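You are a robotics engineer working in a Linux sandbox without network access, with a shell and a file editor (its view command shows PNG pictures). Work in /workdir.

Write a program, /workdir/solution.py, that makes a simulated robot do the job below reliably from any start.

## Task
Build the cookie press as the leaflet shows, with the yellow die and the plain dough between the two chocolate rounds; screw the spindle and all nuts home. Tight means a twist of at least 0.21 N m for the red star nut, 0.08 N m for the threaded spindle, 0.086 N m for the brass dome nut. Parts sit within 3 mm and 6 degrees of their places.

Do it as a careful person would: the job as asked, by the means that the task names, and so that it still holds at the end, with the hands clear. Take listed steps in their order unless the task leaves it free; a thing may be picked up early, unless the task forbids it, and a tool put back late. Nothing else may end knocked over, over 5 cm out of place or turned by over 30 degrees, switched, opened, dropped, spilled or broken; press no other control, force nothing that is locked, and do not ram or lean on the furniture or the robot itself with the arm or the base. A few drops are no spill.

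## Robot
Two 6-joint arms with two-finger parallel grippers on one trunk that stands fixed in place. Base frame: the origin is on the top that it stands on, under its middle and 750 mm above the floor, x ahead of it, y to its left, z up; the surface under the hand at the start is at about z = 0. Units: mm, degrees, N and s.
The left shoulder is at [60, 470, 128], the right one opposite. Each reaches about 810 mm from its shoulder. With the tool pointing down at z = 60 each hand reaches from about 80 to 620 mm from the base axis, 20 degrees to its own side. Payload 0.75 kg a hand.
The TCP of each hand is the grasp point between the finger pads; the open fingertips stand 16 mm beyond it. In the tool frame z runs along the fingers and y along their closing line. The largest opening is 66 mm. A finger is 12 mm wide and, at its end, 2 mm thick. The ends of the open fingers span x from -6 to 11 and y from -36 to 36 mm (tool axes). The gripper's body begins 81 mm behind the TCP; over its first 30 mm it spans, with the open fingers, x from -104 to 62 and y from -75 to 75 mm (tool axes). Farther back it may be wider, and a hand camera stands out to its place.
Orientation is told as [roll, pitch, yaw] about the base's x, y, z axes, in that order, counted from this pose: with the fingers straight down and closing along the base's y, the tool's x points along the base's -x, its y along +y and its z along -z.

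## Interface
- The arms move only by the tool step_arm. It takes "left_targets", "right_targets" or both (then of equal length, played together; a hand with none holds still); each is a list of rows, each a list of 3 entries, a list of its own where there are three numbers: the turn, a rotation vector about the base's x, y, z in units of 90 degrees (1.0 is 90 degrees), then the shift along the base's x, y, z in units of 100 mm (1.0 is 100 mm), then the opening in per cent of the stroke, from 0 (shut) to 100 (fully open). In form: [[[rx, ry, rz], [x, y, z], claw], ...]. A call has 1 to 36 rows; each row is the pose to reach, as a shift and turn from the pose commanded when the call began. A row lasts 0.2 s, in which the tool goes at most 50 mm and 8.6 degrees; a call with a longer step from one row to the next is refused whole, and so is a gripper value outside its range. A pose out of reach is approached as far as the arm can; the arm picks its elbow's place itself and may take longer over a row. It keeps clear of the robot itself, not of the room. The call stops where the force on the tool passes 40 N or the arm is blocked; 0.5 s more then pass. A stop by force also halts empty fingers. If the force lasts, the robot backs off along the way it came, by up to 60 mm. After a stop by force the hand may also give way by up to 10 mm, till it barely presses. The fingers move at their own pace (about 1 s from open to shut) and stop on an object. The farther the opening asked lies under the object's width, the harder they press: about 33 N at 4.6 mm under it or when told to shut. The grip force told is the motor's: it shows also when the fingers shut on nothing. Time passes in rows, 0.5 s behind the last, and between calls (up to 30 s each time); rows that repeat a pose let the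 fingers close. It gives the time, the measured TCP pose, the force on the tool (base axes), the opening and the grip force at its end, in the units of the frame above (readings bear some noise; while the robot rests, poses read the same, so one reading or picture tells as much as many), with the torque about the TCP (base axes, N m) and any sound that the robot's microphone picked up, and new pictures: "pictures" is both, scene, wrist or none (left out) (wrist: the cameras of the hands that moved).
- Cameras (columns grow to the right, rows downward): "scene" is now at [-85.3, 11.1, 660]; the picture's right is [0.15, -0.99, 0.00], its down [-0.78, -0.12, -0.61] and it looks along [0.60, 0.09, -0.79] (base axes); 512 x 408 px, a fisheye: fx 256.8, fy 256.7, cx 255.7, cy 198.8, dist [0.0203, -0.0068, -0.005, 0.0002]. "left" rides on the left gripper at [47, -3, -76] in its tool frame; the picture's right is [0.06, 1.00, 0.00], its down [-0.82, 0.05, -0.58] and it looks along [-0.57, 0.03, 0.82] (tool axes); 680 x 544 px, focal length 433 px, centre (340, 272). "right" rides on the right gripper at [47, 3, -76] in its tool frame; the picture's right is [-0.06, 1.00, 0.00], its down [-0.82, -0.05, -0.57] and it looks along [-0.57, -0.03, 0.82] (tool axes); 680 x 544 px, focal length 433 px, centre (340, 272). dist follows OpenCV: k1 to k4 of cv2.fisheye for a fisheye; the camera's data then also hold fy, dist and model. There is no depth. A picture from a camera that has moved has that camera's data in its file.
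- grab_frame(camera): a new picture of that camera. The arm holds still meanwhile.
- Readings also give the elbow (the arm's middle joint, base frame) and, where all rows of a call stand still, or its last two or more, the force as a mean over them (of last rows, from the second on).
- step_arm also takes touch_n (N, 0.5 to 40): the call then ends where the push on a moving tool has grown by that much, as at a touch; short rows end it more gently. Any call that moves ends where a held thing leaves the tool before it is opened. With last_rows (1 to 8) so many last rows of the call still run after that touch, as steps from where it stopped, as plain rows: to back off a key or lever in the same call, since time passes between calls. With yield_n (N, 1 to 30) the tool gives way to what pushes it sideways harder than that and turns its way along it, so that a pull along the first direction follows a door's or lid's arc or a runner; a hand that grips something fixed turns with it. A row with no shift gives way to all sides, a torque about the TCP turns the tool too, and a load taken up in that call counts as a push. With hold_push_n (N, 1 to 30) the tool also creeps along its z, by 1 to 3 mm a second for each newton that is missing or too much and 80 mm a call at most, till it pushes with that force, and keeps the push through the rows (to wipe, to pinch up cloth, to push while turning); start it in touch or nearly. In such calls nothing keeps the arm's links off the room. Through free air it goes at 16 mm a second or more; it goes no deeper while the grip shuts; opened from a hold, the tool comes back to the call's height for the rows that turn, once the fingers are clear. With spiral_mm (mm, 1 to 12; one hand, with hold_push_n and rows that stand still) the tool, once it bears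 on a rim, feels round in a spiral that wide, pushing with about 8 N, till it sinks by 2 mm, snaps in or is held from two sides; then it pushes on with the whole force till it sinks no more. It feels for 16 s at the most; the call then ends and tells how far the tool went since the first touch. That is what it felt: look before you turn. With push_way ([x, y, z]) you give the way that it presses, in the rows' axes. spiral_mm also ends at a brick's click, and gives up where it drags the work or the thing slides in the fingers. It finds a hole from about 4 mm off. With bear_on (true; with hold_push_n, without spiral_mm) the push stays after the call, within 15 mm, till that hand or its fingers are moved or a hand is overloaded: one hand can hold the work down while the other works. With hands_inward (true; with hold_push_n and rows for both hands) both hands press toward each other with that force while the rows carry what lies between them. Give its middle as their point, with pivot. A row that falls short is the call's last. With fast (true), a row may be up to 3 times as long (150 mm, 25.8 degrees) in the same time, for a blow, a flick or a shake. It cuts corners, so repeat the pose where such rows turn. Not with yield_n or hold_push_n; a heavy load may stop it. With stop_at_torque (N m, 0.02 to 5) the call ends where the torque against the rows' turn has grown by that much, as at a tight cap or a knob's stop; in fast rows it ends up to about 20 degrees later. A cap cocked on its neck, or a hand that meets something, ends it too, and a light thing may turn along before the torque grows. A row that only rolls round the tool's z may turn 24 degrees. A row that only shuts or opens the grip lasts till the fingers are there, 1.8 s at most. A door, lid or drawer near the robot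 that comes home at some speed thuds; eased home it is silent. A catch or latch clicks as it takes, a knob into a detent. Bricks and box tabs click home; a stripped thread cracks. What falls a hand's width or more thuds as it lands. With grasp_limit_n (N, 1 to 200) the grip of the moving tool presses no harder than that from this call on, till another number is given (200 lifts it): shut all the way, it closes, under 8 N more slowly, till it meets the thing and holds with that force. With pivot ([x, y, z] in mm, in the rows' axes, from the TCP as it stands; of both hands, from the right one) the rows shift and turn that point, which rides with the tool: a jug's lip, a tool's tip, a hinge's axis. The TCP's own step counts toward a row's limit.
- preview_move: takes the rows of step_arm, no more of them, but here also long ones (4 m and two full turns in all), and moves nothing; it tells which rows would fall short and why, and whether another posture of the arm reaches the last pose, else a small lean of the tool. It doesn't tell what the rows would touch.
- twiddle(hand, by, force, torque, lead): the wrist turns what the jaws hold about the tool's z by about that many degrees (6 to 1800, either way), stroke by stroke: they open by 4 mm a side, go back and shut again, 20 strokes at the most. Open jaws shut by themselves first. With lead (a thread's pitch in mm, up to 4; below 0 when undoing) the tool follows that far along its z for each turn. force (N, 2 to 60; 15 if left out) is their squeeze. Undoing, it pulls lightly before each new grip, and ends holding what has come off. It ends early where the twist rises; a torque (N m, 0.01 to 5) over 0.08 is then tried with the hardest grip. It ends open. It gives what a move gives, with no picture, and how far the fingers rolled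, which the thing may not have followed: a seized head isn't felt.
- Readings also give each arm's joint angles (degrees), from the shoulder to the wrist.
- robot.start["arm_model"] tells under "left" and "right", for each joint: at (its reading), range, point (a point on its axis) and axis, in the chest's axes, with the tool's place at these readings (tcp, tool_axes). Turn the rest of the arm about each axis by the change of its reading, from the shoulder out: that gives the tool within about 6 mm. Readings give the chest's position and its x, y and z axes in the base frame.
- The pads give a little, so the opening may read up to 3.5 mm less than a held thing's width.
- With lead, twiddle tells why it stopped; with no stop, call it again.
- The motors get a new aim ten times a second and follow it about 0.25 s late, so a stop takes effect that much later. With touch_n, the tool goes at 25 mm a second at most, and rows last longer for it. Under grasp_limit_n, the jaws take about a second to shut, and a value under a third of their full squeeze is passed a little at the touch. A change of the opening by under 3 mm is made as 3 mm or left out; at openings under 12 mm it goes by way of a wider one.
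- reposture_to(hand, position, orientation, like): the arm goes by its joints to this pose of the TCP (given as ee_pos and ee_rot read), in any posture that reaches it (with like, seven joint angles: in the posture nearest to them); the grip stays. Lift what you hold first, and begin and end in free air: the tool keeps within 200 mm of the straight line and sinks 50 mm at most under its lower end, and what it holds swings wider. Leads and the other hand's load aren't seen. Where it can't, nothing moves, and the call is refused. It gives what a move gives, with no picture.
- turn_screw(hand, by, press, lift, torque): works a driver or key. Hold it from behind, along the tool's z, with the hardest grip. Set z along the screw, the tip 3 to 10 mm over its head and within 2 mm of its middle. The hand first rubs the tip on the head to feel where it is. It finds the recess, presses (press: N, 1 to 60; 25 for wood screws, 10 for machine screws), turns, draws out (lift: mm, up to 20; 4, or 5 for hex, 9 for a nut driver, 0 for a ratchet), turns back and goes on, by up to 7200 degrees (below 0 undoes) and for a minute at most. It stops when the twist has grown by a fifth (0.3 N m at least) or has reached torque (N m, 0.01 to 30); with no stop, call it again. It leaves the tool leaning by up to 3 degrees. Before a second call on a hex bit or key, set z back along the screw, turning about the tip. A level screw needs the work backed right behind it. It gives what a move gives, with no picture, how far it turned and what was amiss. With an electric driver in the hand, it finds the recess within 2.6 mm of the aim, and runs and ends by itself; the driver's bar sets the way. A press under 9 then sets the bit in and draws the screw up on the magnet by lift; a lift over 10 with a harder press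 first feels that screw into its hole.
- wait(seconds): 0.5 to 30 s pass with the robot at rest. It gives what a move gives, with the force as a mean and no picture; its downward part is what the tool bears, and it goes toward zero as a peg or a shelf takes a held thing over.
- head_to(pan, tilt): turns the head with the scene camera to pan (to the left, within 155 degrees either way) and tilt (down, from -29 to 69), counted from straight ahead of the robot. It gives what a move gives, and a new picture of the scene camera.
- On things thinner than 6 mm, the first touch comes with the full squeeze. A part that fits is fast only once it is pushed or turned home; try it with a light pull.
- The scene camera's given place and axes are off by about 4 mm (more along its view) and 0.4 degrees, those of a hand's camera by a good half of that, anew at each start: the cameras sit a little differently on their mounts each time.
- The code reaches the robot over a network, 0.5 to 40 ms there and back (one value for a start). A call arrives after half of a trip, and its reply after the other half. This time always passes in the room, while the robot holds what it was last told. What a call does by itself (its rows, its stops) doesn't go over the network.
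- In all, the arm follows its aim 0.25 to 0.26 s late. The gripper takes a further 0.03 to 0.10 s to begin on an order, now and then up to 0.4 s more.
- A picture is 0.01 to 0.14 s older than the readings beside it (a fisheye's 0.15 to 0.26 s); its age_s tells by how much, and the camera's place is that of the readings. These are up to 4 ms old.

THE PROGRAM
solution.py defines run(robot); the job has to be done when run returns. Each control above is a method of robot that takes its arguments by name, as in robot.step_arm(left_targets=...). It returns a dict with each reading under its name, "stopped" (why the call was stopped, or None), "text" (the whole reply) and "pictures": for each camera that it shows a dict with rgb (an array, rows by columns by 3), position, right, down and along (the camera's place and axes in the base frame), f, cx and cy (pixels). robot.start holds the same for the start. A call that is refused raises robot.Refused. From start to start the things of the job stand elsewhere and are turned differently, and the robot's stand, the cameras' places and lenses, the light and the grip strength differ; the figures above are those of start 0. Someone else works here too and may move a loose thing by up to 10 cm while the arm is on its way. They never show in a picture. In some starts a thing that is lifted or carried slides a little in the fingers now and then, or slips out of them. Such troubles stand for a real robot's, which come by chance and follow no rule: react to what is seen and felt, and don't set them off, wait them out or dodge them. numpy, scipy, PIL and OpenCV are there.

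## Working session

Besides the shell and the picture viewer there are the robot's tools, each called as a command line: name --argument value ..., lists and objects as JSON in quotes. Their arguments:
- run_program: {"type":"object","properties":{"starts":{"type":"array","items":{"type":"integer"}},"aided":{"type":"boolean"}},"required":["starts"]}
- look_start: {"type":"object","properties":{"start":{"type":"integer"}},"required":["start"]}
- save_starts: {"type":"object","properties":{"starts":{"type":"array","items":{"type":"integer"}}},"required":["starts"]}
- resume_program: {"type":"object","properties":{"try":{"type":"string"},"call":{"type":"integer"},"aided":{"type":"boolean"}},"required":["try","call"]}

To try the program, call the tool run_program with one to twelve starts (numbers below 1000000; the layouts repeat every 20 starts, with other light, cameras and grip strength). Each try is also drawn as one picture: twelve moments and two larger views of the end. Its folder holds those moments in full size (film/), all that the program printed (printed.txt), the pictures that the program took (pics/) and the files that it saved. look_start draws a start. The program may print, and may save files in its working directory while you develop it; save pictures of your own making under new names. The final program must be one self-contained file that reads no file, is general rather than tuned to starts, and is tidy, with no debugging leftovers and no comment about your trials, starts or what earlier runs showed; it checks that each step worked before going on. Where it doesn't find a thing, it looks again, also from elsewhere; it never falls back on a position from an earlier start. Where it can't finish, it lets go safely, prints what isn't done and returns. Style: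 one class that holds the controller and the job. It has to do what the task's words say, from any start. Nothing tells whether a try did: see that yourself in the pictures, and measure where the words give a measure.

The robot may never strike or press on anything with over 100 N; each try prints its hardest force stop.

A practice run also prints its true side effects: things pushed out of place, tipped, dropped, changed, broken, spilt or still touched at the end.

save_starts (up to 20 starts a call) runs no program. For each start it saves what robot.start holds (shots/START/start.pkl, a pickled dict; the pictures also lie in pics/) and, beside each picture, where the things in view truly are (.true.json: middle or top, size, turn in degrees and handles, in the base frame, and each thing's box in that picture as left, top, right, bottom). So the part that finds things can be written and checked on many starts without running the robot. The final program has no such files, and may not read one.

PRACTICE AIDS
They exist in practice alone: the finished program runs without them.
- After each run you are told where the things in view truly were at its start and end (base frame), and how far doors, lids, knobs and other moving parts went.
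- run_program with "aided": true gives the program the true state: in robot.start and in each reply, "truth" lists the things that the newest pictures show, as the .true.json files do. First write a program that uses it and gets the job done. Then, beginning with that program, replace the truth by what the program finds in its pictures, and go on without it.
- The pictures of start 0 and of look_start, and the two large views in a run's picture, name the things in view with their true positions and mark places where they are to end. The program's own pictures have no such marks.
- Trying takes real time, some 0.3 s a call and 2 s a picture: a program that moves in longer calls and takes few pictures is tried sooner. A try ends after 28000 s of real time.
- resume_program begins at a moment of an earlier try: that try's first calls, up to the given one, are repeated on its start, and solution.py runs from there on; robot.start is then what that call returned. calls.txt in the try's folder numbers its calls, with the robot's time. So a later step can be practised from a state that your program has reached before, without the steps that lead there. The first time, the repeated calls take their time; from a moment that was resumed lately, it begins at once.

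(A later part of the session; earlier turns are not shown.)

```bash
cd /workdir && cat src/50_arms.py src/60_look.py
```

```text
# -------------------------------------------------------------- controller

# Tool poses of the left arm (place; roll, pitch, yaw), mirrored for the right one.
CALIBRATION_POSES = (
    ((360, 160, 270), 0, -10, -40), ((420, 140, 310), -30, -10, -30), ((390, 140, 360), -20, -10, 40),
    ((400, 300, 380), -30, 20, 30), ((240, 410, 380), -30, -10, 40), ((300, 340, 340), -20, -50, 10),
    ((190, 190, 320), 30, -50, -30), ((150, 180, 285), -40, -10, -10), ((150, 260, 290), -40, 0, 60),
    ((280, 420, 200), -40, -10, 30))
SURVEY_POSES = (
    ((270, 530, 230), 0, 15, 0), ((420, 500, 230), 0, 10, 0), ((410, 340, 250), 0, 10, 0),
    ((330, 330, 250), 0, 15, 0), ((220, 330, 260), 0, 15, 0), ((140, 160, 260), -15, 15, 0),
    ((250, 140, 260), -10, 15, 0), ((350, 140, 260), -15, 15, 0))
PARKING_POSE = ((250, 400, 270), 0, 0, 0)
EYE, GAZE = np.array([47.0, 0, -76]), unit(np.array([-0.42, 0, 0.91]))
WORK_SPOT = np.array([165.0, 56, 0])
POST_REACH = 475.0
TRAIL_LENGTH = 160.0
LIFT = 50.0
ENTERED = 6.0
FINE_STRIDE = 2.2
ROLL_STEP = 24.0
NOWHERE = pose(-Z * 1e3)


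class Failure(Exception):
    """The job cannot be finished."""


class Setback(Failure):
    """A step did not work this time."""


def cheapest(options, failure="no way to do it"):
    """The option whose first entry is least."""
    best = min(options, key=lambda option: option[0], default=None)
    if best is None:
        raise Setback(failure)
    return best


def known(thing):
    return thing.at[2, 3] > -100


def portable(thing):
    return thing.name != FOOTING.part


def toppled(thing):
    return portable(thing) and angle(thing.at[:3, 2], Z) > 5


def ways_up(thing):
    """A thing's pose; for a reversible one that lies, also with its ends swapped."""
    swapped = thing.at @ pose(Z * thing.form.height, DOWN)
    return [thing.at, swapped] if thing.form.reversible and thing.at[2, 2] < 0.5 else [thing.at]


def ways_round(at, step):
    """A part's pose, spun to each of the ways that it can be gripped."""
    if abs(at[2, 2]) < 0.5:
        return [spun(at, heading(at[2, :2]) + spin) for spin in (0, 180)]
    return [spun(at, spin) for spin in range(0, 360, step)]


def fit_step(thing):
    """The turn between the ways that a part can be fitted."""
    return 180 if thing.form.repeat == 180 else 10


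def misplacement(base):
    """How far a pose of the base is from one where both arms can work on it."""
    posts = carry(base, [X * POST_X, -X * POST_X])
    return max(norm((base[:3, 3] - WORK_SPOT) * [0.5, 1, 0]), norm((posts - SHOULDER["left"])[:, :2]).max() - POST_REACH)


def trail(base, x, way):
    """The base's pose after each 10 mm that its collar at x is dragged along a way."""
    collar = base @ pose(X * x)
    for _ in range(33):
        yield collar @ pose(-X * x)
        collar = moved(collar, 10 * way, turn(np.degrees(10 / TRAIL_LENGTH) * np.sign(x) * np.cross(collar[:3, 0], way)))


def righted(tool, axis, tip):
    """A tool pose, turned about a point of it part of the way back to pointing along an axis."""
    tilt = unit(np.cross(tool[:3, 2], axis)) * 0.4 * max(angle(tool[:3, 2], axis) - 0.5, 0)
    return moved(tool @ pose(tip), rotation=turn(tilt)) @ pose(-tip)


def sided(arm, place, roll, pitch, yaw):
    side = SIDE[arm.hand]
    return tool_pose(np.multiply(place, [1, side, 1]), roll * side, pitch, yaw * side)


def paced(hand, path, speed):
    """Rows along a dense joint path that speed up and slow down gently; speed is in mm a row."""
    tools = [chain(hand, joints)[0] for joints in path]
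    steps = np.array([offset(b, a) for a, b in zip(tools, tools[1:])])
    costs = np.max([norm(steps[:, :3]), norm(steps[:, 3:]) * 5.8, np.abs(np.diff(path, axis=0)).max(1) * 3.5], 0)
    costs = np.r_[0, np.cumsum(costs + 1e-9)]
    for count in range(1, 1000):
        ramp = np.arange(1, count + 1)
        profile = np.minimum(np.minimum(ramp, ramp[::-1]) * 14.0 - 6.0, speed)
        if profile.sum() >= costs[-1]:
            break
    marks = np.cumsum(profile) / profile.sum() * costs[-1]
    return list(np.transpose([np.interp(marks, costs, column) for column in np.transpose(path)]))


class CookiePress:
    """The controller and the job."""

    def __init__(self, robot):
        self.robot = robot
        self.troubles = Setback, robot.Refused
        self.dice = np.random.default_rng(0)
        self.arms = [Record(hand=hand, errors=np.zeros(24), cast=np.ones(3), lead=np.zeros(6), strain=np.zeros(6),
                            pressed=0.0, opening=OPEN, load=None, parked=True) for hand in HANDS]
        self.things = {}
        self.fixtures = robot_points()
        self.note(robot.start)

    # ---- moving

    def note(self, reply):
        """Takes the arms' state from a reply."""
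        for arm in self.arms:
            arm.reading = tool_pose(reply[arm.hand + "_ee_pos"], *reply[arm.hand + "_ee_rot"])
            arm.joints = joints_for(arm.hand, arm.reading)
            arm.tool = true_chain(arm, arm.joints)[0]
            arm.width = reply[arm.hand + "_gripper_width"]
            if arm.load:
                self.put(arm.load, arm.tool @ arm.hold)
            if "left the tool" in (reply.get("stopped") or ""):
                arm.load = None
        self.reply = reply

    def play(self, *moves, leading=True, **options):
        """Plays joint rows, given as (arm, rows), as a rule leading each joint by its friction."""
        for first in range(0, max(len(rows) for _, rows in moves), 36):
            count = min(36, max(len(rows) for _, rows in moves) - first)
            targets, orders = {}, []
            for arm, rows in moves:
                origin = commanded(arm.hand, arm.joints + arm.lead)
                before, lead, targets[arm.hand + "_targets"] = arm.joints, arm.lead, []
                for index in range(first, first + count):
                    joints = rows[min(index, len(rows) - 1)]
                    lead = next_lead(lead, leading * (joints - before), friction_play(arm.hand, joints), count < 3)
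                    step = offset(commanded(arm.hand, joints + lead), origin)
                    targets[arm.hand + "_targets"].append(
                        [(step[3:] / 90).tolist(), (step[:3] / 100).tolist(), 100 * arm.opening / OPEN])
                    before = joints
                orders.append((arm, arm.joints, before, lead))
            self.note(self.robot.step_arm(**targets, **options))
            for arm, start, goal, lead in orders:
                lag, limit = goal + lead - arm.joints, friction_play(arm.hand, goal)
                if self.reply["stopped"]:
                    arm.lead, arm.strain = np.zeros((2, 6))
                else:
                    sliding = (count < 3) & ((arm.joints - start) * np.sign(lead) > 0.2)
                    arm.lead = np.where(sliding, lead, np.clip(lag, -limit, limit))
                    arm.strain = arm.strain + lag - arm.lead
            if self.reply["stopped"]:
                raise Setback(self.reply["stopped"])

    def sweep(self, arm, stations, speed=42.0):
        """Rows that take the arm's joints through these stations."""
        stations, arm.pressed = [arm.joints] + list(stations), 0.0
        return [row for a, b in zip(stations, stations[1:]) for row in paced(arm.hand, np.linspace(a, b, 25), speed)]

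    def glide(self, arm, tool, speed=20.0):
        """Moves the tool along a straight line, as far as the arm reaches."""
        path = [readings_for(arm, blend(arm.tool, tool, share)) for share in np.linspace(0.1, 1, 10)]
        path = list(takewhile(lambda joints: joint_room(joints) > -9, path))
        arm.pressed = 0.0
        if path:
            self.play((arm, paced(arm.hand, [arm.joints] + path, speed)))

    def nudge(self, arm, tool, tip, advance=(0, 0, 0)):
        """One small step that brings a point of the tool, above all, toward its aim, and then on by advance.

        The big joints stick and jump, so the wrist stands in for small moves of theirs.
        """
        weights = np.array([1, 1, 0.5, 1.3, 1.3, 1.5])
        miss = (0.65 * offset(tool @ pose(tip), arm.tool @ pose(tip)) + np.r_[advance, 0, 0, 0]) * weights
        rates, options = tip_rates(arm, tip) * weights[:, None], []
        for big in product((0, 1), repeat=3):
            used = rates * (big + (1, 1, 1))
            step = np.linalg.solve(used.T @ used + 0.01 * np.eye(6), used.T @ miss)
            jumps = JOINT_JUMPS * np.where(step * arm.lead > 0, 0.4, 1)
            options.append((norm(used @ step - miss) ** 2 + ((used * jumps) ** 2).sum(), step))
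        self.play((arm, [arm.joints + cheapest(options)[1]] * 2))

    def settle(self, arm, tool, tip):
        """Corrects the tool until a point of it is near its aim."""
        for tolerance in np.arange(0.6, 1.5, 0.06):
            miss = offset(tool @ pose(tip), arm.tool @ pose(tip))
            dbg("  settle", miss)
            if norm(miss[:2]) < tolerance and abs(miss[2]) < 0.6 + tolerance and norm(miss[3:]) < 0.3 + tolerance:
                return
            self.nudge(arm, tool, tip)

    def feel(self, arm, tool, tip, stride, way=-Z, press=4.0, steer=True):
        """Steps along a way toward a pose until the tool trails its aim by `press`; tells how far is left.

        Without steering, the tool is free to follow sideways whatever guides it.
        """
        def left():
            return (carry(tool, tip) - carry(arm.tool, tip)) @ way

        while arm.pressed < press and left() > 1 and norm(np.array(self.reply[arm.hand + "_ft_force"])) < 30:
            before = left()
            step = min(0.85 * before + 0.3, stride)
            arm.strain *= arm.pressed > 0
            if steer:
                self.nudge(arm, moved(tool, -way * before), tip, way * step)
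            else:
                ahead = righted(moved(arm.tool, way * step), tool[:3, 2], tip)
                self.play((arm, [readings_for(arm, ahead)] * 2), leading=False)
            if stride <= FINE_STRIDE:
                self.trim(arm, tool, tip, (0.6, 0.8, 1.0))
            arm.pressed = max(0.0, arm.pressed + step - 1.4 * (before - left()) - 0.4)
            dbg("  feel", offset(tool @ pose(tip), arm.tool @ pose(tip)), round(arm.pressed, 1), self.reply[arm.hand + "_ft_force"], arm.width)
        return left()

    def trim(self, arm, tool, tip, tolerances):
        """Brings a point of the tool over its aim by the wrist alone, so that the big joints stay ready to go on."""
        for tolerance in tolerances:
            miss = offset(tool @ pose(tip), arm.tool @ pose(tip))[[0, 1, 5]]
            dbg("  trim", miss)
            if norm(miss[:2]) < tolerance:
                return
            self.play((arm, wrist_rows(arm, tip, [np.clip(0.8 * miss, -2, 2)] * 2)), leading=False)

    def stir(self, arm, tip, radius):
        """Swings a point of the tool once round a circle by the wrist, wriggling it and pressing on as before."""
        ring, before = circle(radius, 10, self.dice.uniform(0, 360)), carry(arm.tool, tip)
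        shifts = at_height(np.vstack([ring, ring[0], [0, 0]]), 0.7 * radius * np.tile([1, 0, -1, 0], 3))
        self.play((arm, wrist_rows(arm, tip, shifts)))
        arm.pressed = max(0.0, arm.pressed + (carry(arm.tool, tip) - before)[2])
        dbg("  stir", radius, carry(arm.tool, tip) - before)

    def relax(self, arm):
        """Takes back what the arm was told beyond where it got to."""
        count = 1 + int(norm(arm.strain * JOINT_LEVERS) / 20)
        share = arm.strain / count
        for _ in range(count if arm.pressed else 0):
            arm.lead = arm.lead + share
            self.play((arm, [arm.joints]))
        arm.strain, arm.pressed = np.zeros(6), 0.0

    def set_fingers(self, arm, opening, rows=2, **options):
        arm.opening = min(opening, OPEN)
        self.play((arm, [arm.joints] * rows), **options)

    def move_both(self, station):
        self.play(*[(arm, self.sweep(arm, [joints_for(arm.hand, sided(arm, *station))])) for arm in self.arms])

    def partner(self, arm):
        return self.arms[arm is self.arms[0]]

    def obstacles(self, arm, spared=None):
        """Points on all that this arm has to keep clear of; the other hand will be parked unless both are at work."""
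        other = self.partner(arm)
        spared = [thing.name for root in (spared, arm.load) if root for thing in self.family(root)]
        if other.load or not (arm.parked or other.parked):
            hand = carry(other.tool, hand_points(other.width))
        else:
            hand = carry(sided(other, *PARKING_POSE), hand_body(OPEN).corners)
        return np.vstack([self.fixtures, hand] + [carry(thing.at, thing.form.skin[::2])
                                                  for thing in self.things.values() if thing.name not in spared])

    def travel(self, arm, tool, alone=True):
        """Takes the tool to a pose round all obstacles, as a rule with an idle other arm out of the way."""
        other = self.partner(arm)
        if alone and not (other.parked or other.load):
            self.park(other)
        arm.parked = False
        load = carry(arm.hold, arm.load.form.skin) if arm.load else None
        body, points = hand_body(max(arm.width, arm.opening), load), self.obstacles(arm)
        goal = readings_for(arm, tool)
        if joint_room(goal) < -6:
            raise Setback("out of reach")
        for margin in (18, 10, 5):
            stations = route(arm, body, goal, points, margin, self.dice)
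            if stations is not None:
                dbg("travel", arm.hand, margin, len(stations), goal.round())
                break
        else:
            raise Setback("no free way for the arm")
        self.play((arm, self.sweep(arm, stations, 6 + 2 * margin)))
        if self.reply[arm.hand + "_ft_force"][2] > 11:
            self.glide(arm, moved(arm.tool, Z * LIFT))
            raise Setback("the hand has come down on something")

    def park(self, arm):
        self.travel(arm, sided(arm, *PARKING_POSE), alone=False)
        arm.parked = True

    # ---- looking

    def snap(self, *arms):
        """An undeveloped view from each of these hands, taken at rest."""
        self.play(*[(arm, [arm.joints]) for arm in arms], pictures="wrist")
        return [self.view_from(arm) for arm in arms]

    def look(self, arm):
        return [develop(view) for view in self.snap(arm)]

    def view_from(self, arm):
        picture = self.reply["pictures"][arm.hand]
        camera = pose(picture["position"], turn(turn_of(np.transpose([picture[k] for k in ("right", "down", "along")]))))
        return orient(Record(arm=arm, joints=arm.joints, mount=inverse(arm.reading) @ camera, rgb=picture["rgb"],
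                             focal=picture["f"], centre=np.array([picture["cx"], picture["cy"]]) - 0.5, width=arm.width))

    def look_at(self, point, earlier=(), subject=None, distances=(150, 210, 280)):
        """A view of a point from a free stance, and from another side than the earlier views."""
        ring, others, body, options = point + at_height(circle(14, 8), 0), self.others(subject), hand_body(OPEN), []
        for arm in self.arms:
            points = self.obstacles(arm)
            for distance, pitch, yaw in product(distances, (10, -10, -30), range(-90, 91, 22)):
                tool = tool_pose(point, 0, pitch, heading(point - SHOULDER[arm.hand]) + yaw) @ pose(-EYE - distance * GAZE)
                joints, eye = readings_for(arm, tool), carry(tool, EYE)
                if joint_room(joints) > 0 and tool[2, 3] > 125 and arm_gap(arm, body, joints, points) > 18:
                    novelty = min([35] + [angle(eye - point, view.camera[:3, 3] - point) for view in earlier]) / 35
                    cost = distance / 400 + norm((joints - arm.joints) * JOINT_LEVERS) / 1200 + 0.3 * arm.parked
                    cost += self.dice.uniform(0, 0.15)
                    options.append((cost - novelty - 2 * uncovered(eye, ring, others).mean(), arm, tool))
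        _, arm, tool = cheapest(options, "no stance to look from")
        self.travel(arm, tool)
        arm.opening = OPEN
        return self.look(arm)

    # ---- knowing where things are

    def others(self, thing):
        return [(other.form, other.at) for other in self.things.values() if other is not thing]

    def family(self, thing):
        """A thing and all that is fitted on it."""
        return [thing] + [member for other in self.things.values() if other.parent == thing.name
                          for member in self.family(other)]

    def put(self, thing, at):
        for member in self.family(thing)[1:]:
            member.at = at @ inverse(thing.at) @ member.at
        thing.at = pose(at[:3, 3], turn(turn_of(at)))

    def survey(self):
        """Calibrates the arms, and finds the fixtures and all things."""
        self.play(*[(arm, self.sweep(arm, [arm.joints + [0, -7, 0, 0, 7, 0]])) for arm in self.arms])
        views = []
        for station in CALIBRATION_POSES + SURVEY_POSES:
            self.move_both(station)
            views += self.snap(*self.arms)
        spots = calibrate(self.arms, views)
        for arm in self.arms:
            arm.cast = colour_cast([view for view in views[:2 * len(CALIBRATION_POSES)] if view.arm is arm])
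        for view in views:
            develop(orient(view))
        self.move_both(PARKING_POSE)
        self.leaflet = leaflet_points(spots, self.dice)
        self.fixtures = np.vstack([self.fixtures, self.leaflet])
        for kind, form in FORMS.items():
            for name in [step.part for step in LEAFLET if step.part.startswith(kind)] or [kind]:
                holds = GRASPS.get(kind, [None])
                thing = Record(name=name, form=form, grasps=holds, grasp=holds[0], at=NOWHERE, parent=None, tight=False)
                self.things[name] = thing
                self.search(thing, views, self.tiles())
        self.level(views)
        for colour, height in (("board or mat", 10), ("cloth", 30), ("cloth", 50)):
            points = coloured_points(views, colour, height)
            for thing in self.things.values():
                if thing.form.colour != "teal" and lowest(thing.form, thing.at) < height - 5:
                    points = points[norm((points - middle_of(thing.form, thing.at))[:, :2]) > thing.form.radius + height / 4]
            self.fixtures = np.vstack([self.fixtures, points])
        for thing in self.things.values():
            if not known(thing):
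                with suppress(Failure):
                    self.hunt(thing)
            if thing.form is FORMS["spacer"] and not toppled(thing):
                self.fixtures = np.vstack([self.fixtures, carry(thing.at, PEG)])

    def level(self, views):
        """Tilts and shifts the arms' frame so that the upright things stand on their supports."""
        things = [thing for thing in self.things.values() if angle(thing.at[:3, 2], Z) < 1 and known(thing)]
        places = np.array([fit(best_views(views, thing.form, thing.at, 5), thing.form, thing.at, thing.at,
                               [3, 3, 3, 0.05, 0.05, 3], self.others(thing))[:3, 3] for thing in things])
        heights, use = wrap(places[:, 2], 10), np.ones(len(places), bool)
        for tolerance in (2, 1, 1):
            plane = np.linalg.lstsq(at_height(places[use, :2], 1), heights[use], rcond=None)[0]
            use = np.abs(at_height(places[:, :2], 1) @ plane - heights) < tolerance
        dbg("level", plane * [57, 57, 1], heights - at_height(places[:, :2], 1) @ plane)
        change = pose(-Z * plane[2], swing(np.r_[-plane[:2], 1], Z))
        for arm in self.arms:
            shoulder = pose(SHOULDER[arm.hand])
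            arm.errors[18:] = offset(change @ stepped(shoulder, arm.errors[18:]), shoulder)
        for view in views:
            view.camera = change @ view.camera
        for thing in self.things.values():
            if known(thing):
                self.put(thing, at_rest(views, thing.form, change @ thing.at, self.others(thing))[1])
        self.note(self.reply)

    def tiles(self, middle=(0, 0, 0), radius=np.inf):
        """Places to search, on the table and the fitted plates, round a middle and in front of the leaflet."""
        plates = [carry(thing.at, grid((-TILE, 0, TILE), [0], [thing.form.solids[0].top - 5]))
                  for thing in self.things.values() if thing.parent and thing.form.colour == "teal"]
        tiles = np.vstack([grid(range(30, 600, TILE), range(-500, 680, TILE), [0])] + plates)
        foot = self.leaflet[self.leaflet[:, 2] == 0]
        front = np.interp(tiles[:, 1], foot[:, 1], foot[:, 0], np.inf, np.inf)
        return tiles[(norm((tiles - middle)[:, :2]) < radius) & (tiles[:, 0] < front + 10)]

    def search(self, thing, views, tiles, needed=0.7, enough=0.92):
        """Finds a loose thing in these views, however it lies; tells whether it did.

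        needed and enough are shares of the evidence that good pictures give of it.
        """
        form, kin, hits = thing.form, [member.name for member in self.family(thing)], [(0, NOWHERE)]
        strangers = [(other.form, other.at) for other in self.things.values() if other.name not in kin]

        def possible(place):
            return norm(self.leaflet - middle_of(form, place)).min() > 16 and not overlaps(form, place, strangers)

        for tilt in [*form.tilts, *form.propped]:
            hits += candidates(views, form, tiles, tilt, self.others(thing), possible)
            score, at = max(hits, key=lambda hit: hit[0] + 0.02 * hit[1][2, 2])
            if score > enough * form.clarity:
                break
        dbg("search", thing.name, round(score, 2), middle_of(form, at), angle(at[:3, 2], Z).round(), {round(angle(h[1][:3, 2], Z) / 10) * 10: round(float(h[0]), 2) for h in sorted(hits, key=lambda h: h[0]) if h[0] > 0.7 * score})
        if score > needed * form.clarity:
            self.put(thing, at)
        return score > needed * form.clarity

    def hunt(self, thing):
        """Looks for a loose thing, from where it was last known outward."""
        last, missed_before = middle_of(thing.form, thing.at) * [1, 1, 0], not known(thing)
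        places = sorted(grid((130, 280, 430), range(-400, 600, 160), [0]), key=lambda place: norm(place - last))
        for place in places if missed_before else [last] + places:
            views = []
            for _ in range(3):
                views += self.look_at(place + Z * 20, views, thing, (260, 330))
                if len(views) > 1 and self.search(thing, views, self.tiles(place, 170), 0.55) and self.confirm(thing, views):
                    return
        self.put(thing, NOWHERE)
        raise (Failure if missed_before else Setback)(f"the {thing.name} is nowhere to be seen")

    def confirm(self, thing, views):
        """Looks straight at a thing that has been glimpsed, to see how it lies; tells whether it is there."""
        middle = middle_of(thing.form, thing.at)
        for _ in range(2):
            views = views + self.look_at(middle, views, thing, (210, 280))
        return self.search(thing, views, self.tiles(middle, 60), enough=np.inf)

    def track(self, thing, views, near, far, guesses=()):
        """Brings a thing's pose up to date from these views; tells whether they show it."""
        score, at = max((polish(views, thing.form, at, near, far, self.others(thing), self.dice)
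                         for at in (thing.at, *guesses)), key=lambda hit: hit[0])
        dbg_fit(self, thing, views, score, at)
        if score > 0.6 * thing.form.clarity:
            self.put(thing, at)
        return score > 0.6 * thing.form.clarity

    def track_upright(self, thing, views):
        return self.track(thing, views, [1.5, 1.5, 0.3, 0.15, 0.15, 1], [5, 5, 0.3, 0.15, 0.15, 4])

    def measure_load(self, arm, views):
        """Sees how the held part sits in the fingers."""
        slacks = np.array([[1, 0.5, 0.7, 0.7, 1.5, 1], [4, 0.7, 4, 1, 7, 2]])
        if arm.load.grasp.soft:  # a squashed outline tells only the place across the fingers
            slacks *= [1, 0.01, 0.1, 0.03, 0.02, 0.1]
        lever = arm.load.at[:3, 3] - carry(arm.tool, Z * 13)
        near, far = (covariance(slack, arm.tool[:3, :3], lever) for slack in slacks)
        if not self.track(arm.load, views, near, far) and arm.width < arm.load.grasp.width - 10:
            arm.load = None
            raise Setback("the part has left the fingers")
        arm.hold = inverse(arm.tool) @ arm.load.at
```

```bash
cd /workdir && cat src/70_handle.py
```

```text
    # ---- planning

    def stance(self, arm, tools, checks, points, fineness=0.2):
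        """The cost and pose of the best of these tool poses; checks are (body, rise, way back).

        An outstretched arm is less steady, which counts by the fineness of the work.
        """
        best = np.inf, None
        for tool in tools:
            if joint_room(readings_for(arm, tool)) < 0:
                continue
            stations = [readings_for(arm, backed(moved(tool, Z * rise), back)) for _, rise, back in checks]
            room = min(map(joint_room, stations))
            cost = 3 / (room + 3) + abs(stations[0][5]) / 600 + abs(stations[0][3]) / 400 if room > 0 else np.inf
            cost += (min(stations[0][2], 0) / 40) ** 2 * fineness
            for (body, _, _), joints in zip(checks, stations):
                if cost < best[0]:
                    gap = arm_gap(arm, body, joints, points, 14)
                    cost += 1 / (gap + 0.5) if gap > 0.4 else np.inf
            if cost < best[0]:
                best = cost, tool
        return best

    def placing(self, arm, thing, grip, seats, step, points):
        """The cost and tool pose of the best way to set a thing, held like this, on one of these seats."""
        loose = hand_body(thing.grasp.width + 8)
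        loaded = hand_body(thing.grasp.width, carry(inverse(grip), thing.form.skin))
        spin, above = (fit_step(thing), step.entry + 20) if step.onto else (10, 6)
        checks = [(loose, rise, 0) for rise in np.linspace(step.fall, step.entry + 10, 3)]
        return self.stance(arm, [at @ grip for seat in seats for at in ways_round(seat, spin)],
                           checks + [(loose, step.fall, 35), (loaded, above, 0)], points, 1)

    def plan(self, thing, seats, step):
        """Chooses a thing's grasp; tells the best arm and tool poses for taking it to one of these seats, or None.

        With no seats, the thing only has to be lifted.
        """
        reaches = [(arm, self.obstacles(arm, thing)) for arm in self.arms]
        for hold in thing.grasps[:2] if step.onto else thing.grasps:
            thing.grasp, best = hold, (np.inf, None)
            wide, loose = hand_body(hold.opening), hand_body(hold.width + 8)
            limit = 0 if step.thread else 180 if hold.ceiling and not seats else 90
            for (arm, points), pitch, at in product(reaches, sorted(range(-limit, limit + 1, 10), key=abs), ways_up(thing)):
                grip = grip_pose(hold, pitch, 0 if step.thread else 3)
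                seen_end_on = thing.form.tall and abs(carry(grip, EYE)[0]) < 22
                lean = pitch if seats else abs(pitch) - angle(at[:3, 2], Z)
                cost = (lean / 45) ** 2 + abs(lean) / 100 + seen_end_on
                if cost + 0.8 > best[0] or hand_gap(loose, grip, thing.form.skin) < 0:
                    continue
                loaded = hand_body(hold.width, carry(inverse(grip), thing.form.skin))
                checks = [(wide, 0, 0), (wide, 0, 20), (wide, 0, 45), (loose, 25, 0), (loaded, LIFT, 0)]
                taking, pick = self.stance(arm, [way @ grip for way in ways_round(at, hold.step)], checks, points)
                if pick is not None:
                    setting, place = self.placing(arm, thing, grip, seats, step, points) if seats else (0, None)
                    best = cheapest([best, (cost + taking + setting, Record(arm=arm, at=at, pick=pick, place=place))])
                    dbg("  option", arm.hand, hold.opening, pitch, round(taking, 2), round(setting, 2), readings_for(arm, pick).round(), place is not None and readings_for(arm, place).round())
            if best[1]:
                thing.at = best[1].at
                return best[1]
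        return None

    def meetings(self, arm):
        """Ways for the other hand to take the load over; each is a cost, the giver's tool pose and the taker's grip."""
        other, hold, giver = self.partner(arm), arm.load.grasps[0], hand_points(arm.width)
        grips = [way @ grip_pose(hold, pitch) for way in ways_round(pose(), hold.step) for pitch in (-25, 0, 25)]
        gaps = [hand_gap(hand_body(hold.width), arm.hold @ grip, giver) for grip in grips]
        grips = [grip for grip, gap in zip(grips, gaps) if gap > max(1, 0.8 * max(gaps))]
        checks = [(hand_body(OPEN), 0, back) for back in (0, 45)]
        around = self.obstacles(arm), self.obstacles(other, arm.load)
        for station in self.dice.uniform((180, -150, 120, -180, -90, -180), (380, 150, 350, 180, 90, 180), (2000, 6)):
            giving, tool = self.stance(arm, [tool_pose(station[:3], *station[3:])], checks, around[0])
            if tool is not None:
                taking, take = self.stance(other, [tool @ arm.hold @ grip for grip in grips], checks, around[1])
                if take is not None:
                    yield giving + taking + station[2] / 200, tool, inverse(tool @ arm.hold) @ take

    # ---- handling

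    def grip(self, arm, thing, tool):
        """Goes to a thing, looks at it once more and shuts the fingers on it."""
        arm.opening, grip = thing.grasp.opening, inverse(thing.at) @ tool
        self.travel(arm, backed(tool, 45))
        level = abs(angle(thing.at[:3, 2], Z) - resting_tilt(thing.form, thing.at)) < 1.5 and not self.partner(arm).load
        slack = [0.4, 0.1, 0.1] if level else [1, 2, 2]
        if not self.track(thing, self.look(arm), [1.5, 1.5, *slack, 2], [5, 5, *slack, 6]):
            raise Setback(f"the {thing.name} is no longer there")
        self.glide(arm, backed(thing.at @ grip, 24))
        self.close_on(arm, thing, thing.at @ grip)

    def close_on(self, arm, thing, tool):
        """Feels the open fingers forward to a pose and shuts them on a thing."""
        hold, tip = thing.grasp, Z * 13
        if self.feel(arm, tool, tip, 8, tool[:3, 2]) > 2:
            raise Setback(f"something is in the way to the {thing.name}")
        self.settle(arm, tool, tip)
        self.set_fingers(arm, 0, 8 if hold.soft else 2, grasp_limit_n=hold.force)
        dbg("gripped", thing.name, arm.width, self.reply[arm.hand + "_finger_force"])
        if not -4.5 - 5 * hold.soft < arm.width - hold.width < 2.5:
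            raise Setback(f"the grip on the {thing.name} failed")
        arm.strain, arm.pressed = np.zeros(6), 0.0
        arm.load, arm.hold = thing, inverse(arm.tool) @ thing.at
        arm.hold[1, 3] -= carry(inverse(arm.tool) @ tool, tip)[1]

    def let_go(self, arm, gap=8, back=35):
        self.relax(arm)
        thing, arm.load = arm.load, None
        self.set_fingers(arm, thing.grasp.width + gap)
        if arm.width < arm.opening - 3:  # the fingertips are wedged in a bore
            dbg("WEDGED", arm.width)
            self.set_fingers(arm, arm.width - 3)
        self.glide(arm, backed(arm.tool, back), 12)

    def seat_of(self, step):
        return self.things[step.onto].at @ step.place

    def root_of(self, step):
        """The loose thing that bears a step's seat."""
        root = self.things[step.onto or step.part]
        while root.parent:
            root = self.things[root.parent]
        return root

    def seat_for(self, thing, step):
        """A part's seat, turned as the part is."""
        return spun(self.seat_of(step), heading((inverse(self.seat_of(step)) @ thing.at)[:3, 0]))

    def within(self, thing, step, height, tilt):
        """Whether a part is in line with its seat, at most so high above it and so tilted."""
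        local = inverse(self.seat_of(step)) @ thing.at
        dbg("within", step.part, local[:3, 3], round(angle(local[:3, 2], Z), 1))
        return norm(local[:2, 3]) < step.play and -3.5 < local[2, 3] < height and angle(local[:3, 2], Z) < tilt

    def aim(self, arm, seat, like):
        """The tool pose, turned about like the given one, at which the load is on a seat."""
        spin = heading((inverse(seat) @ like @ arm.hold)[:3, 0])
        if fit_step(arm.load) == 180:
            spin -= wrap(spin, 180)
        return spun(seat, spin) @ inverse(arm.hold)

    def sight(self, arm, step, hover):
        """Looks past the load at what it is to go onto, from both sides, and at the load itself."""
        target, load = self.things[step.onto], arm.load
        mouth = carry(self.seat_of(step), Z * step.entry)
        rim = carry(target.at, target.form.edges[:, :3])
        rim = rim[(np.abs(rim[:, 2] - mouth[2]) < 2) & (norm(rim - mouth) < load.form.radius + 12)]
        rim = np.vstack([rim[::2], rim[::4] - Z * min(step.entry, 70)])
        body, points = hand_body(arm.width, carry(arm.hold, load.form.skin)), self.obstacles(arm)
        view, views = self.look(arm)[0], []
        self.measure_load(arm, [view])
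        mount = inverse(arm.tool) @ view.camera
        nod = hover @ pose(rotation=turn(Y * max(angle(hover[:3, 0], Z) - 130, 0)))  # a low camera has to look down
        for side in (1, -1):
            options = []
            for aside, ahead, rise in product((12, 25, 45), (-60, -40, -20, 0, 15, 30), (0, 25, 60, 110)):
                tool = moved(nod, side * aside * hover[:3, 1] + ahead * np.cross(hover[:3, 1], Z) + Z * rise)
                joints = readings_for(arm, tool)
                if joint_room(joints) > 0 and arm_gap(arm, body, joints, points) > 7:
                    view.camera = tool @ mount
                    seen = in_sight(view, rim, [(load.form, tool @ arm.hold)]).mean()
                    options.append((norm([aside - 25, ahead, rise]) / 200 - seen, tool))
                    dbg_skip("  sight", aside, ahead, rise, seen)
            self.travel(arm, cheapest(options + [(1, hover)])[1])
            views += self.look(arm)
            self.measure_load(arm, views[-1:])
            hide(views[-1], load.form, load.at)
        self.put(load, NOWHERE)
        seen = [self.track_upright(thing, views) for thing in [self.root_of(step)] + [target] * bool(target.parent)]
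        self.note(self.reply)
        if not any(seen):
            raise Setback(f"the {target.name} is no longer there")

    def enter(self, arm, step, tool):
        """Lines the load up with its seat and feels it in."""
        self.travel(arm, moved(tool, Z * (step.entry + 20)))
        for _ in range(3):
            self.sight(arm, step, moved(tool, Z * (step.entry + 14)))
            planned, tool, tip = tool, self.aim(arm, self.seat_of(step), tool), arm.hold[:3, 3]
            if norm(offset(tool, planned) * [1, 1, 1, 2, 2, 0]) > 10:
                tool = self.placing(arm, arm.load, inverse(arm.hold), [self.seat_of(step)], step, self.obstacles(arm))[1]
                dbg("replanned", tool is not None)
            if tool is None:
                raise Setback(f"the {step.part} has slid in the fingers")
            self.travel(arm, moved(tool, Z * (step.entry + 14)))
            self.feel(arm, moved(tool, Z * (step.entry + 4)), tip, 5)
            self.settle(arm, moved(tool, Z * (step.entry + 4)), tip)
            self.feel(arm, moved(tool, Z * (step.entry - 2.5)), tip, FINE_STRIDE)
            depth = min(ENTERED, step.entry - step.fall)
            depth -= self.work_down(arm, moved(tool, Z * (step.entry - depth)), tip)
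            dbg("entered", step.part, round(depth, 1), offset(arm.tool @ pose(tip), tool @ pose(tip)))
            if depth > step.bite:
                return
            self.relax(arm)
            self.glide(arm, moved(arm.tool, Z * (depth + 12)), 10)
        raise Setback(f"the {step.part} does not go in")

    def lower(self, arm, step):
        """Takes an entered load down to its thread, or as far as the hand goes."""
        tool, tip = moved(self.aim(arm, self.seat_of(step), arm.tool), Z * step.fall), arm.hold[:3, 3]
        if step.thread:
            self.feel(arm, tool, tip, 3, press=3, steer=False)
        elif step.entry - step.fall > ENTERED:
            for _ in range(3):
                left = self.work_down(arm, tool, tip)
                if left < 4:
                    break
                self.relax(arm)
                self.feel(arm, moved(tool, Z * (left + 4)), tip, 3, Z)
            else:
                raise Setback(f"the {step.part} sticks on its way down")
        if not step.thread and step.entry - step.fall < 15:
            self.centre(arm, step)
        dbg("lowered", step.part, offset(arm.tool @ pose(tip), tool @ pose(tip)))

    def centre(self, arm, step):
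        """Shifts the lowered load onto the axis of the whole stack, so that the parts' play does not add up."""
        self.relax(arm)
        tool = self.aim(arm, self.root_of(step).at, arm.tool)
        self.trim(arm, tool, arm.hold[:3, 3], (0.4, 0.45, 0.5, 0.6, 0.8))

    def work_down(self, arm, tool, tip):
        """Presses the load lightly down to a pose, stirring it where it sticks; tells how far is left."""
        for radius in (0, 1.5, 2.5, 3.5):
            if radius:
                self.stir(arm, tip, radius)
            left = self.feel(arm, tool, tip, 7, press=4 + 1.5 * radius, steer=False)
            if left < 2:
                break
        return left

    def bring(self, thing, step):
        """Takes a thing to its seat, by way of a stand or the table where one grip won't do."""
        root = self.root_of(step)
        for attempt in range(4):
            plan = self.plan(thing, [self.seat_of(step)], step)
            if plan:
                break
            self.hand_on(root if attempt == 1 and portable(root) else thing)
        else:
            raise Setback(f"no grip takes the {thing.name} to its place")
        entered = self.within(thing, step, step.entry - 3, 8)
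        self.grip(plan.arm, thing, plan.pick)
        if not entered:
            self.lift(plan.arm)
            self.enter(plan.arm, step, plan.place)
        self.lower(plan.arm, step)
        return plan.arm

    def lift(self, arm):
        self.glide(arm, moved(arm.tool, Z * LIFT), 14)

    def draw_out(self, arm):
        """Raises the load straight up until it is clear of all else; tells whether it came."""
        body, points = hand_body(arm.width, carry(arm.hold, arm.load.form.skin)), self.obstacles(arm)
        rises = [rise for rise in range(0, 170, 5) if hand_gap(body, moved(arm.tool, Z * rise), points) < 2]
        return not rises or self.feel(arm, moved(arm.tool, Z * (max(rises) + 12)), arm.hold[:3, 3], 5, Z, press=6) < 5

    def hand_on(self, thing):
        """Sets a thing aside where it can be gripped better: upright, lying if it is tall, or by way of both hands."""
        stands = self.stands_for(thing)[:1 + thing.form.tall]
        plan = next(filter(None, (self.plan(thing, *stand) for stand in stands + [([], TABLE)])), None)
        if not plan:
            raise Setback(f"the {thing.name} cannot be gripped")
        self.grip(plan.arm, thing, plan.pick)
        self.lift(plan.arm)
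        arm = self.pass_over(plan.arm) if plan.place is None else plan.arm
        self.put_down(arm, stands)
        self.locate(thing, self.look(arm))

    def pass_over(self, arm):
        """Turns the load over by passing it to the other hand; tells that arm."""
        thing, other = arm.load, self.partner(arm)
        _, tool, grip = cheapest(self.meetings(arm), f"the {thing.name} cannot be turned over")
        dbg("PASS", thing.name, round(_, 2), tool[:3, 3], readings_for(arm, tool).round(), readings_for(other, tool @ arm.hold @ grip).round())
        self.travel(arm, tool)
        self.measure_load(arm, self.look(arm))
        thing.grasp = thing.grasps[0]
        self.grip(other, thing, thing.at @ grip)
        self.let_go(arm, OPEN)
        return other

    def stands_for(self, thing):
        """For each tilt that a thing rests at, seats to leave it on and the way onto them."""
        places = self.free_places(thing)
        stands = [([laid(thing.form, place, heading(SHOULDER["left"] - place), tilt) for place in places], TABLE)
                  for tilt in thing.form.tilts]
        return [([self.seat_of(STAND)], STAND)] + stands[1:2] if thing.name == STAND.part else stands

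    def put_down(self, arm, stands):
        """Leaves the load on the first of these stands that the hand can set it on."""
        thing, grip = arm.load, inverse(arm.hold)
        for seats, step in stands:
            place = self.placing(arm, thing, grip, seats, step, self.obstacles(arm))[1]
            if place is not None:
                break
        else:
            raise Setback(f"there is no place to put the {thing.name} down")
        if step is STAND:
            self.enter(arm, step, place)
            self.lower(arm, step)
        else:
            self.travel(arm, moved(place, Z * 20))
            self.measure_load(arm, self.look(arm))
            self.feel(arm, self.aim(arm, place @ inverse(grip), place), arm.hold[:3, 3], 5)
        self.let_go(arm)

    def free_places(self, thing):
        """A few clear places on the table, as near as may be to both arms."""
        places, points = grid(range(110, 400, 15), range(-150, 200, 15), [0]), self.obstacles(self.arms[0], thing)
        room = np.array([(norm((points - place)[:, :2]) - 0.25 * points[:, 2]).min() for place in places])
        reach = np.max([norm(places - SHOULDER[hand]) + 40 * SIDE[hand] for hand in HANDS], 0)
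        places = places[np.argsort(reach - 8 * np.minimum(room, thing.form.radius + 25))[:40]]
        costs = np.zeros(len(places))
        for arm, pitch in zip(self.arms, (0, -25)):  # the left hand does the screwing
            grip = grip_pose(thing.grasps[0], pitch)
            checks = [(hand_body(OPEN), 0, 0), (hand_body(OPEN), LIFT, 0),
                      (hand_body(OPEN, carry(inverse(grip), thing.form.skin)), 9, 0)]
            costs += [min(9, self.stance(arm, [at @ grip for at in ways_round(pose(place), 45)], checks, points)[0])
                      for place in places]
        return places[np.argsort(costs)[:3]]

    def inspect(self, thing, views=(), guesses=()):
        """Two views that show a thing about where it is thought or guessed to be, or None."""
        views = list(views)
        for count in (2, 3, 4):
            while len(views) < count:
                views += self.look_at(middle_of(thing.form, thing.at), views, thing)
            if self.track(thing, views[-2:], [1.5, 1.5, 1.5, 1.5, 1.5, 10], [3, 3, 5, 6, 6, 20], guesses):
                return views[-2:]
        return None

    def locate(self, thing, views=(), guesses=()):
        """Finds a loose thing again."""
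        views = known(thing) and self.inspect(thing, views, guesses)
        if views and lowest(thing.form, thing.at) > max(SUPPORTS) + 3:
            return
        score, at = at_rest(views, thing.form, thing.at, self.others(thing)) if views else (0, None)
        dbg("locate", thing.name, round(score, 2))
        if score > 0.75 * thing.form.clarity:
            self.put(thing, at)
        else:
            self.hunt(thing)

    def review(self, thing):
        """Sees that a thing and its loose neighbours lie where they did, and finds those that don't."""
        middle = middle_of(thing.form, thing.at)
        views = self.look_at(middle, (), thing, (280, 340))
        for other in self.things.values():
            form, at, others = other.form, other.at, self.others(other)
            if other.parent or norm(middle_of(form, at) - middle) > 160 or visible_edges(views[0], form, at, others).share < 0.6:
                continue
            dbg("  review", other.name, round(evidence(views, form, fit(views, form, at, at, [2, 2, 0.3, 0.1, 0.1, 2], others), others) / form.clarity, 2))
            if evidence(views, form, fit(views, form, at, at, [2, 2, 0.3, 0.1, 0.1, 2], others), others) < 0.55 * form.clarity:
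                self.locate(other)
```

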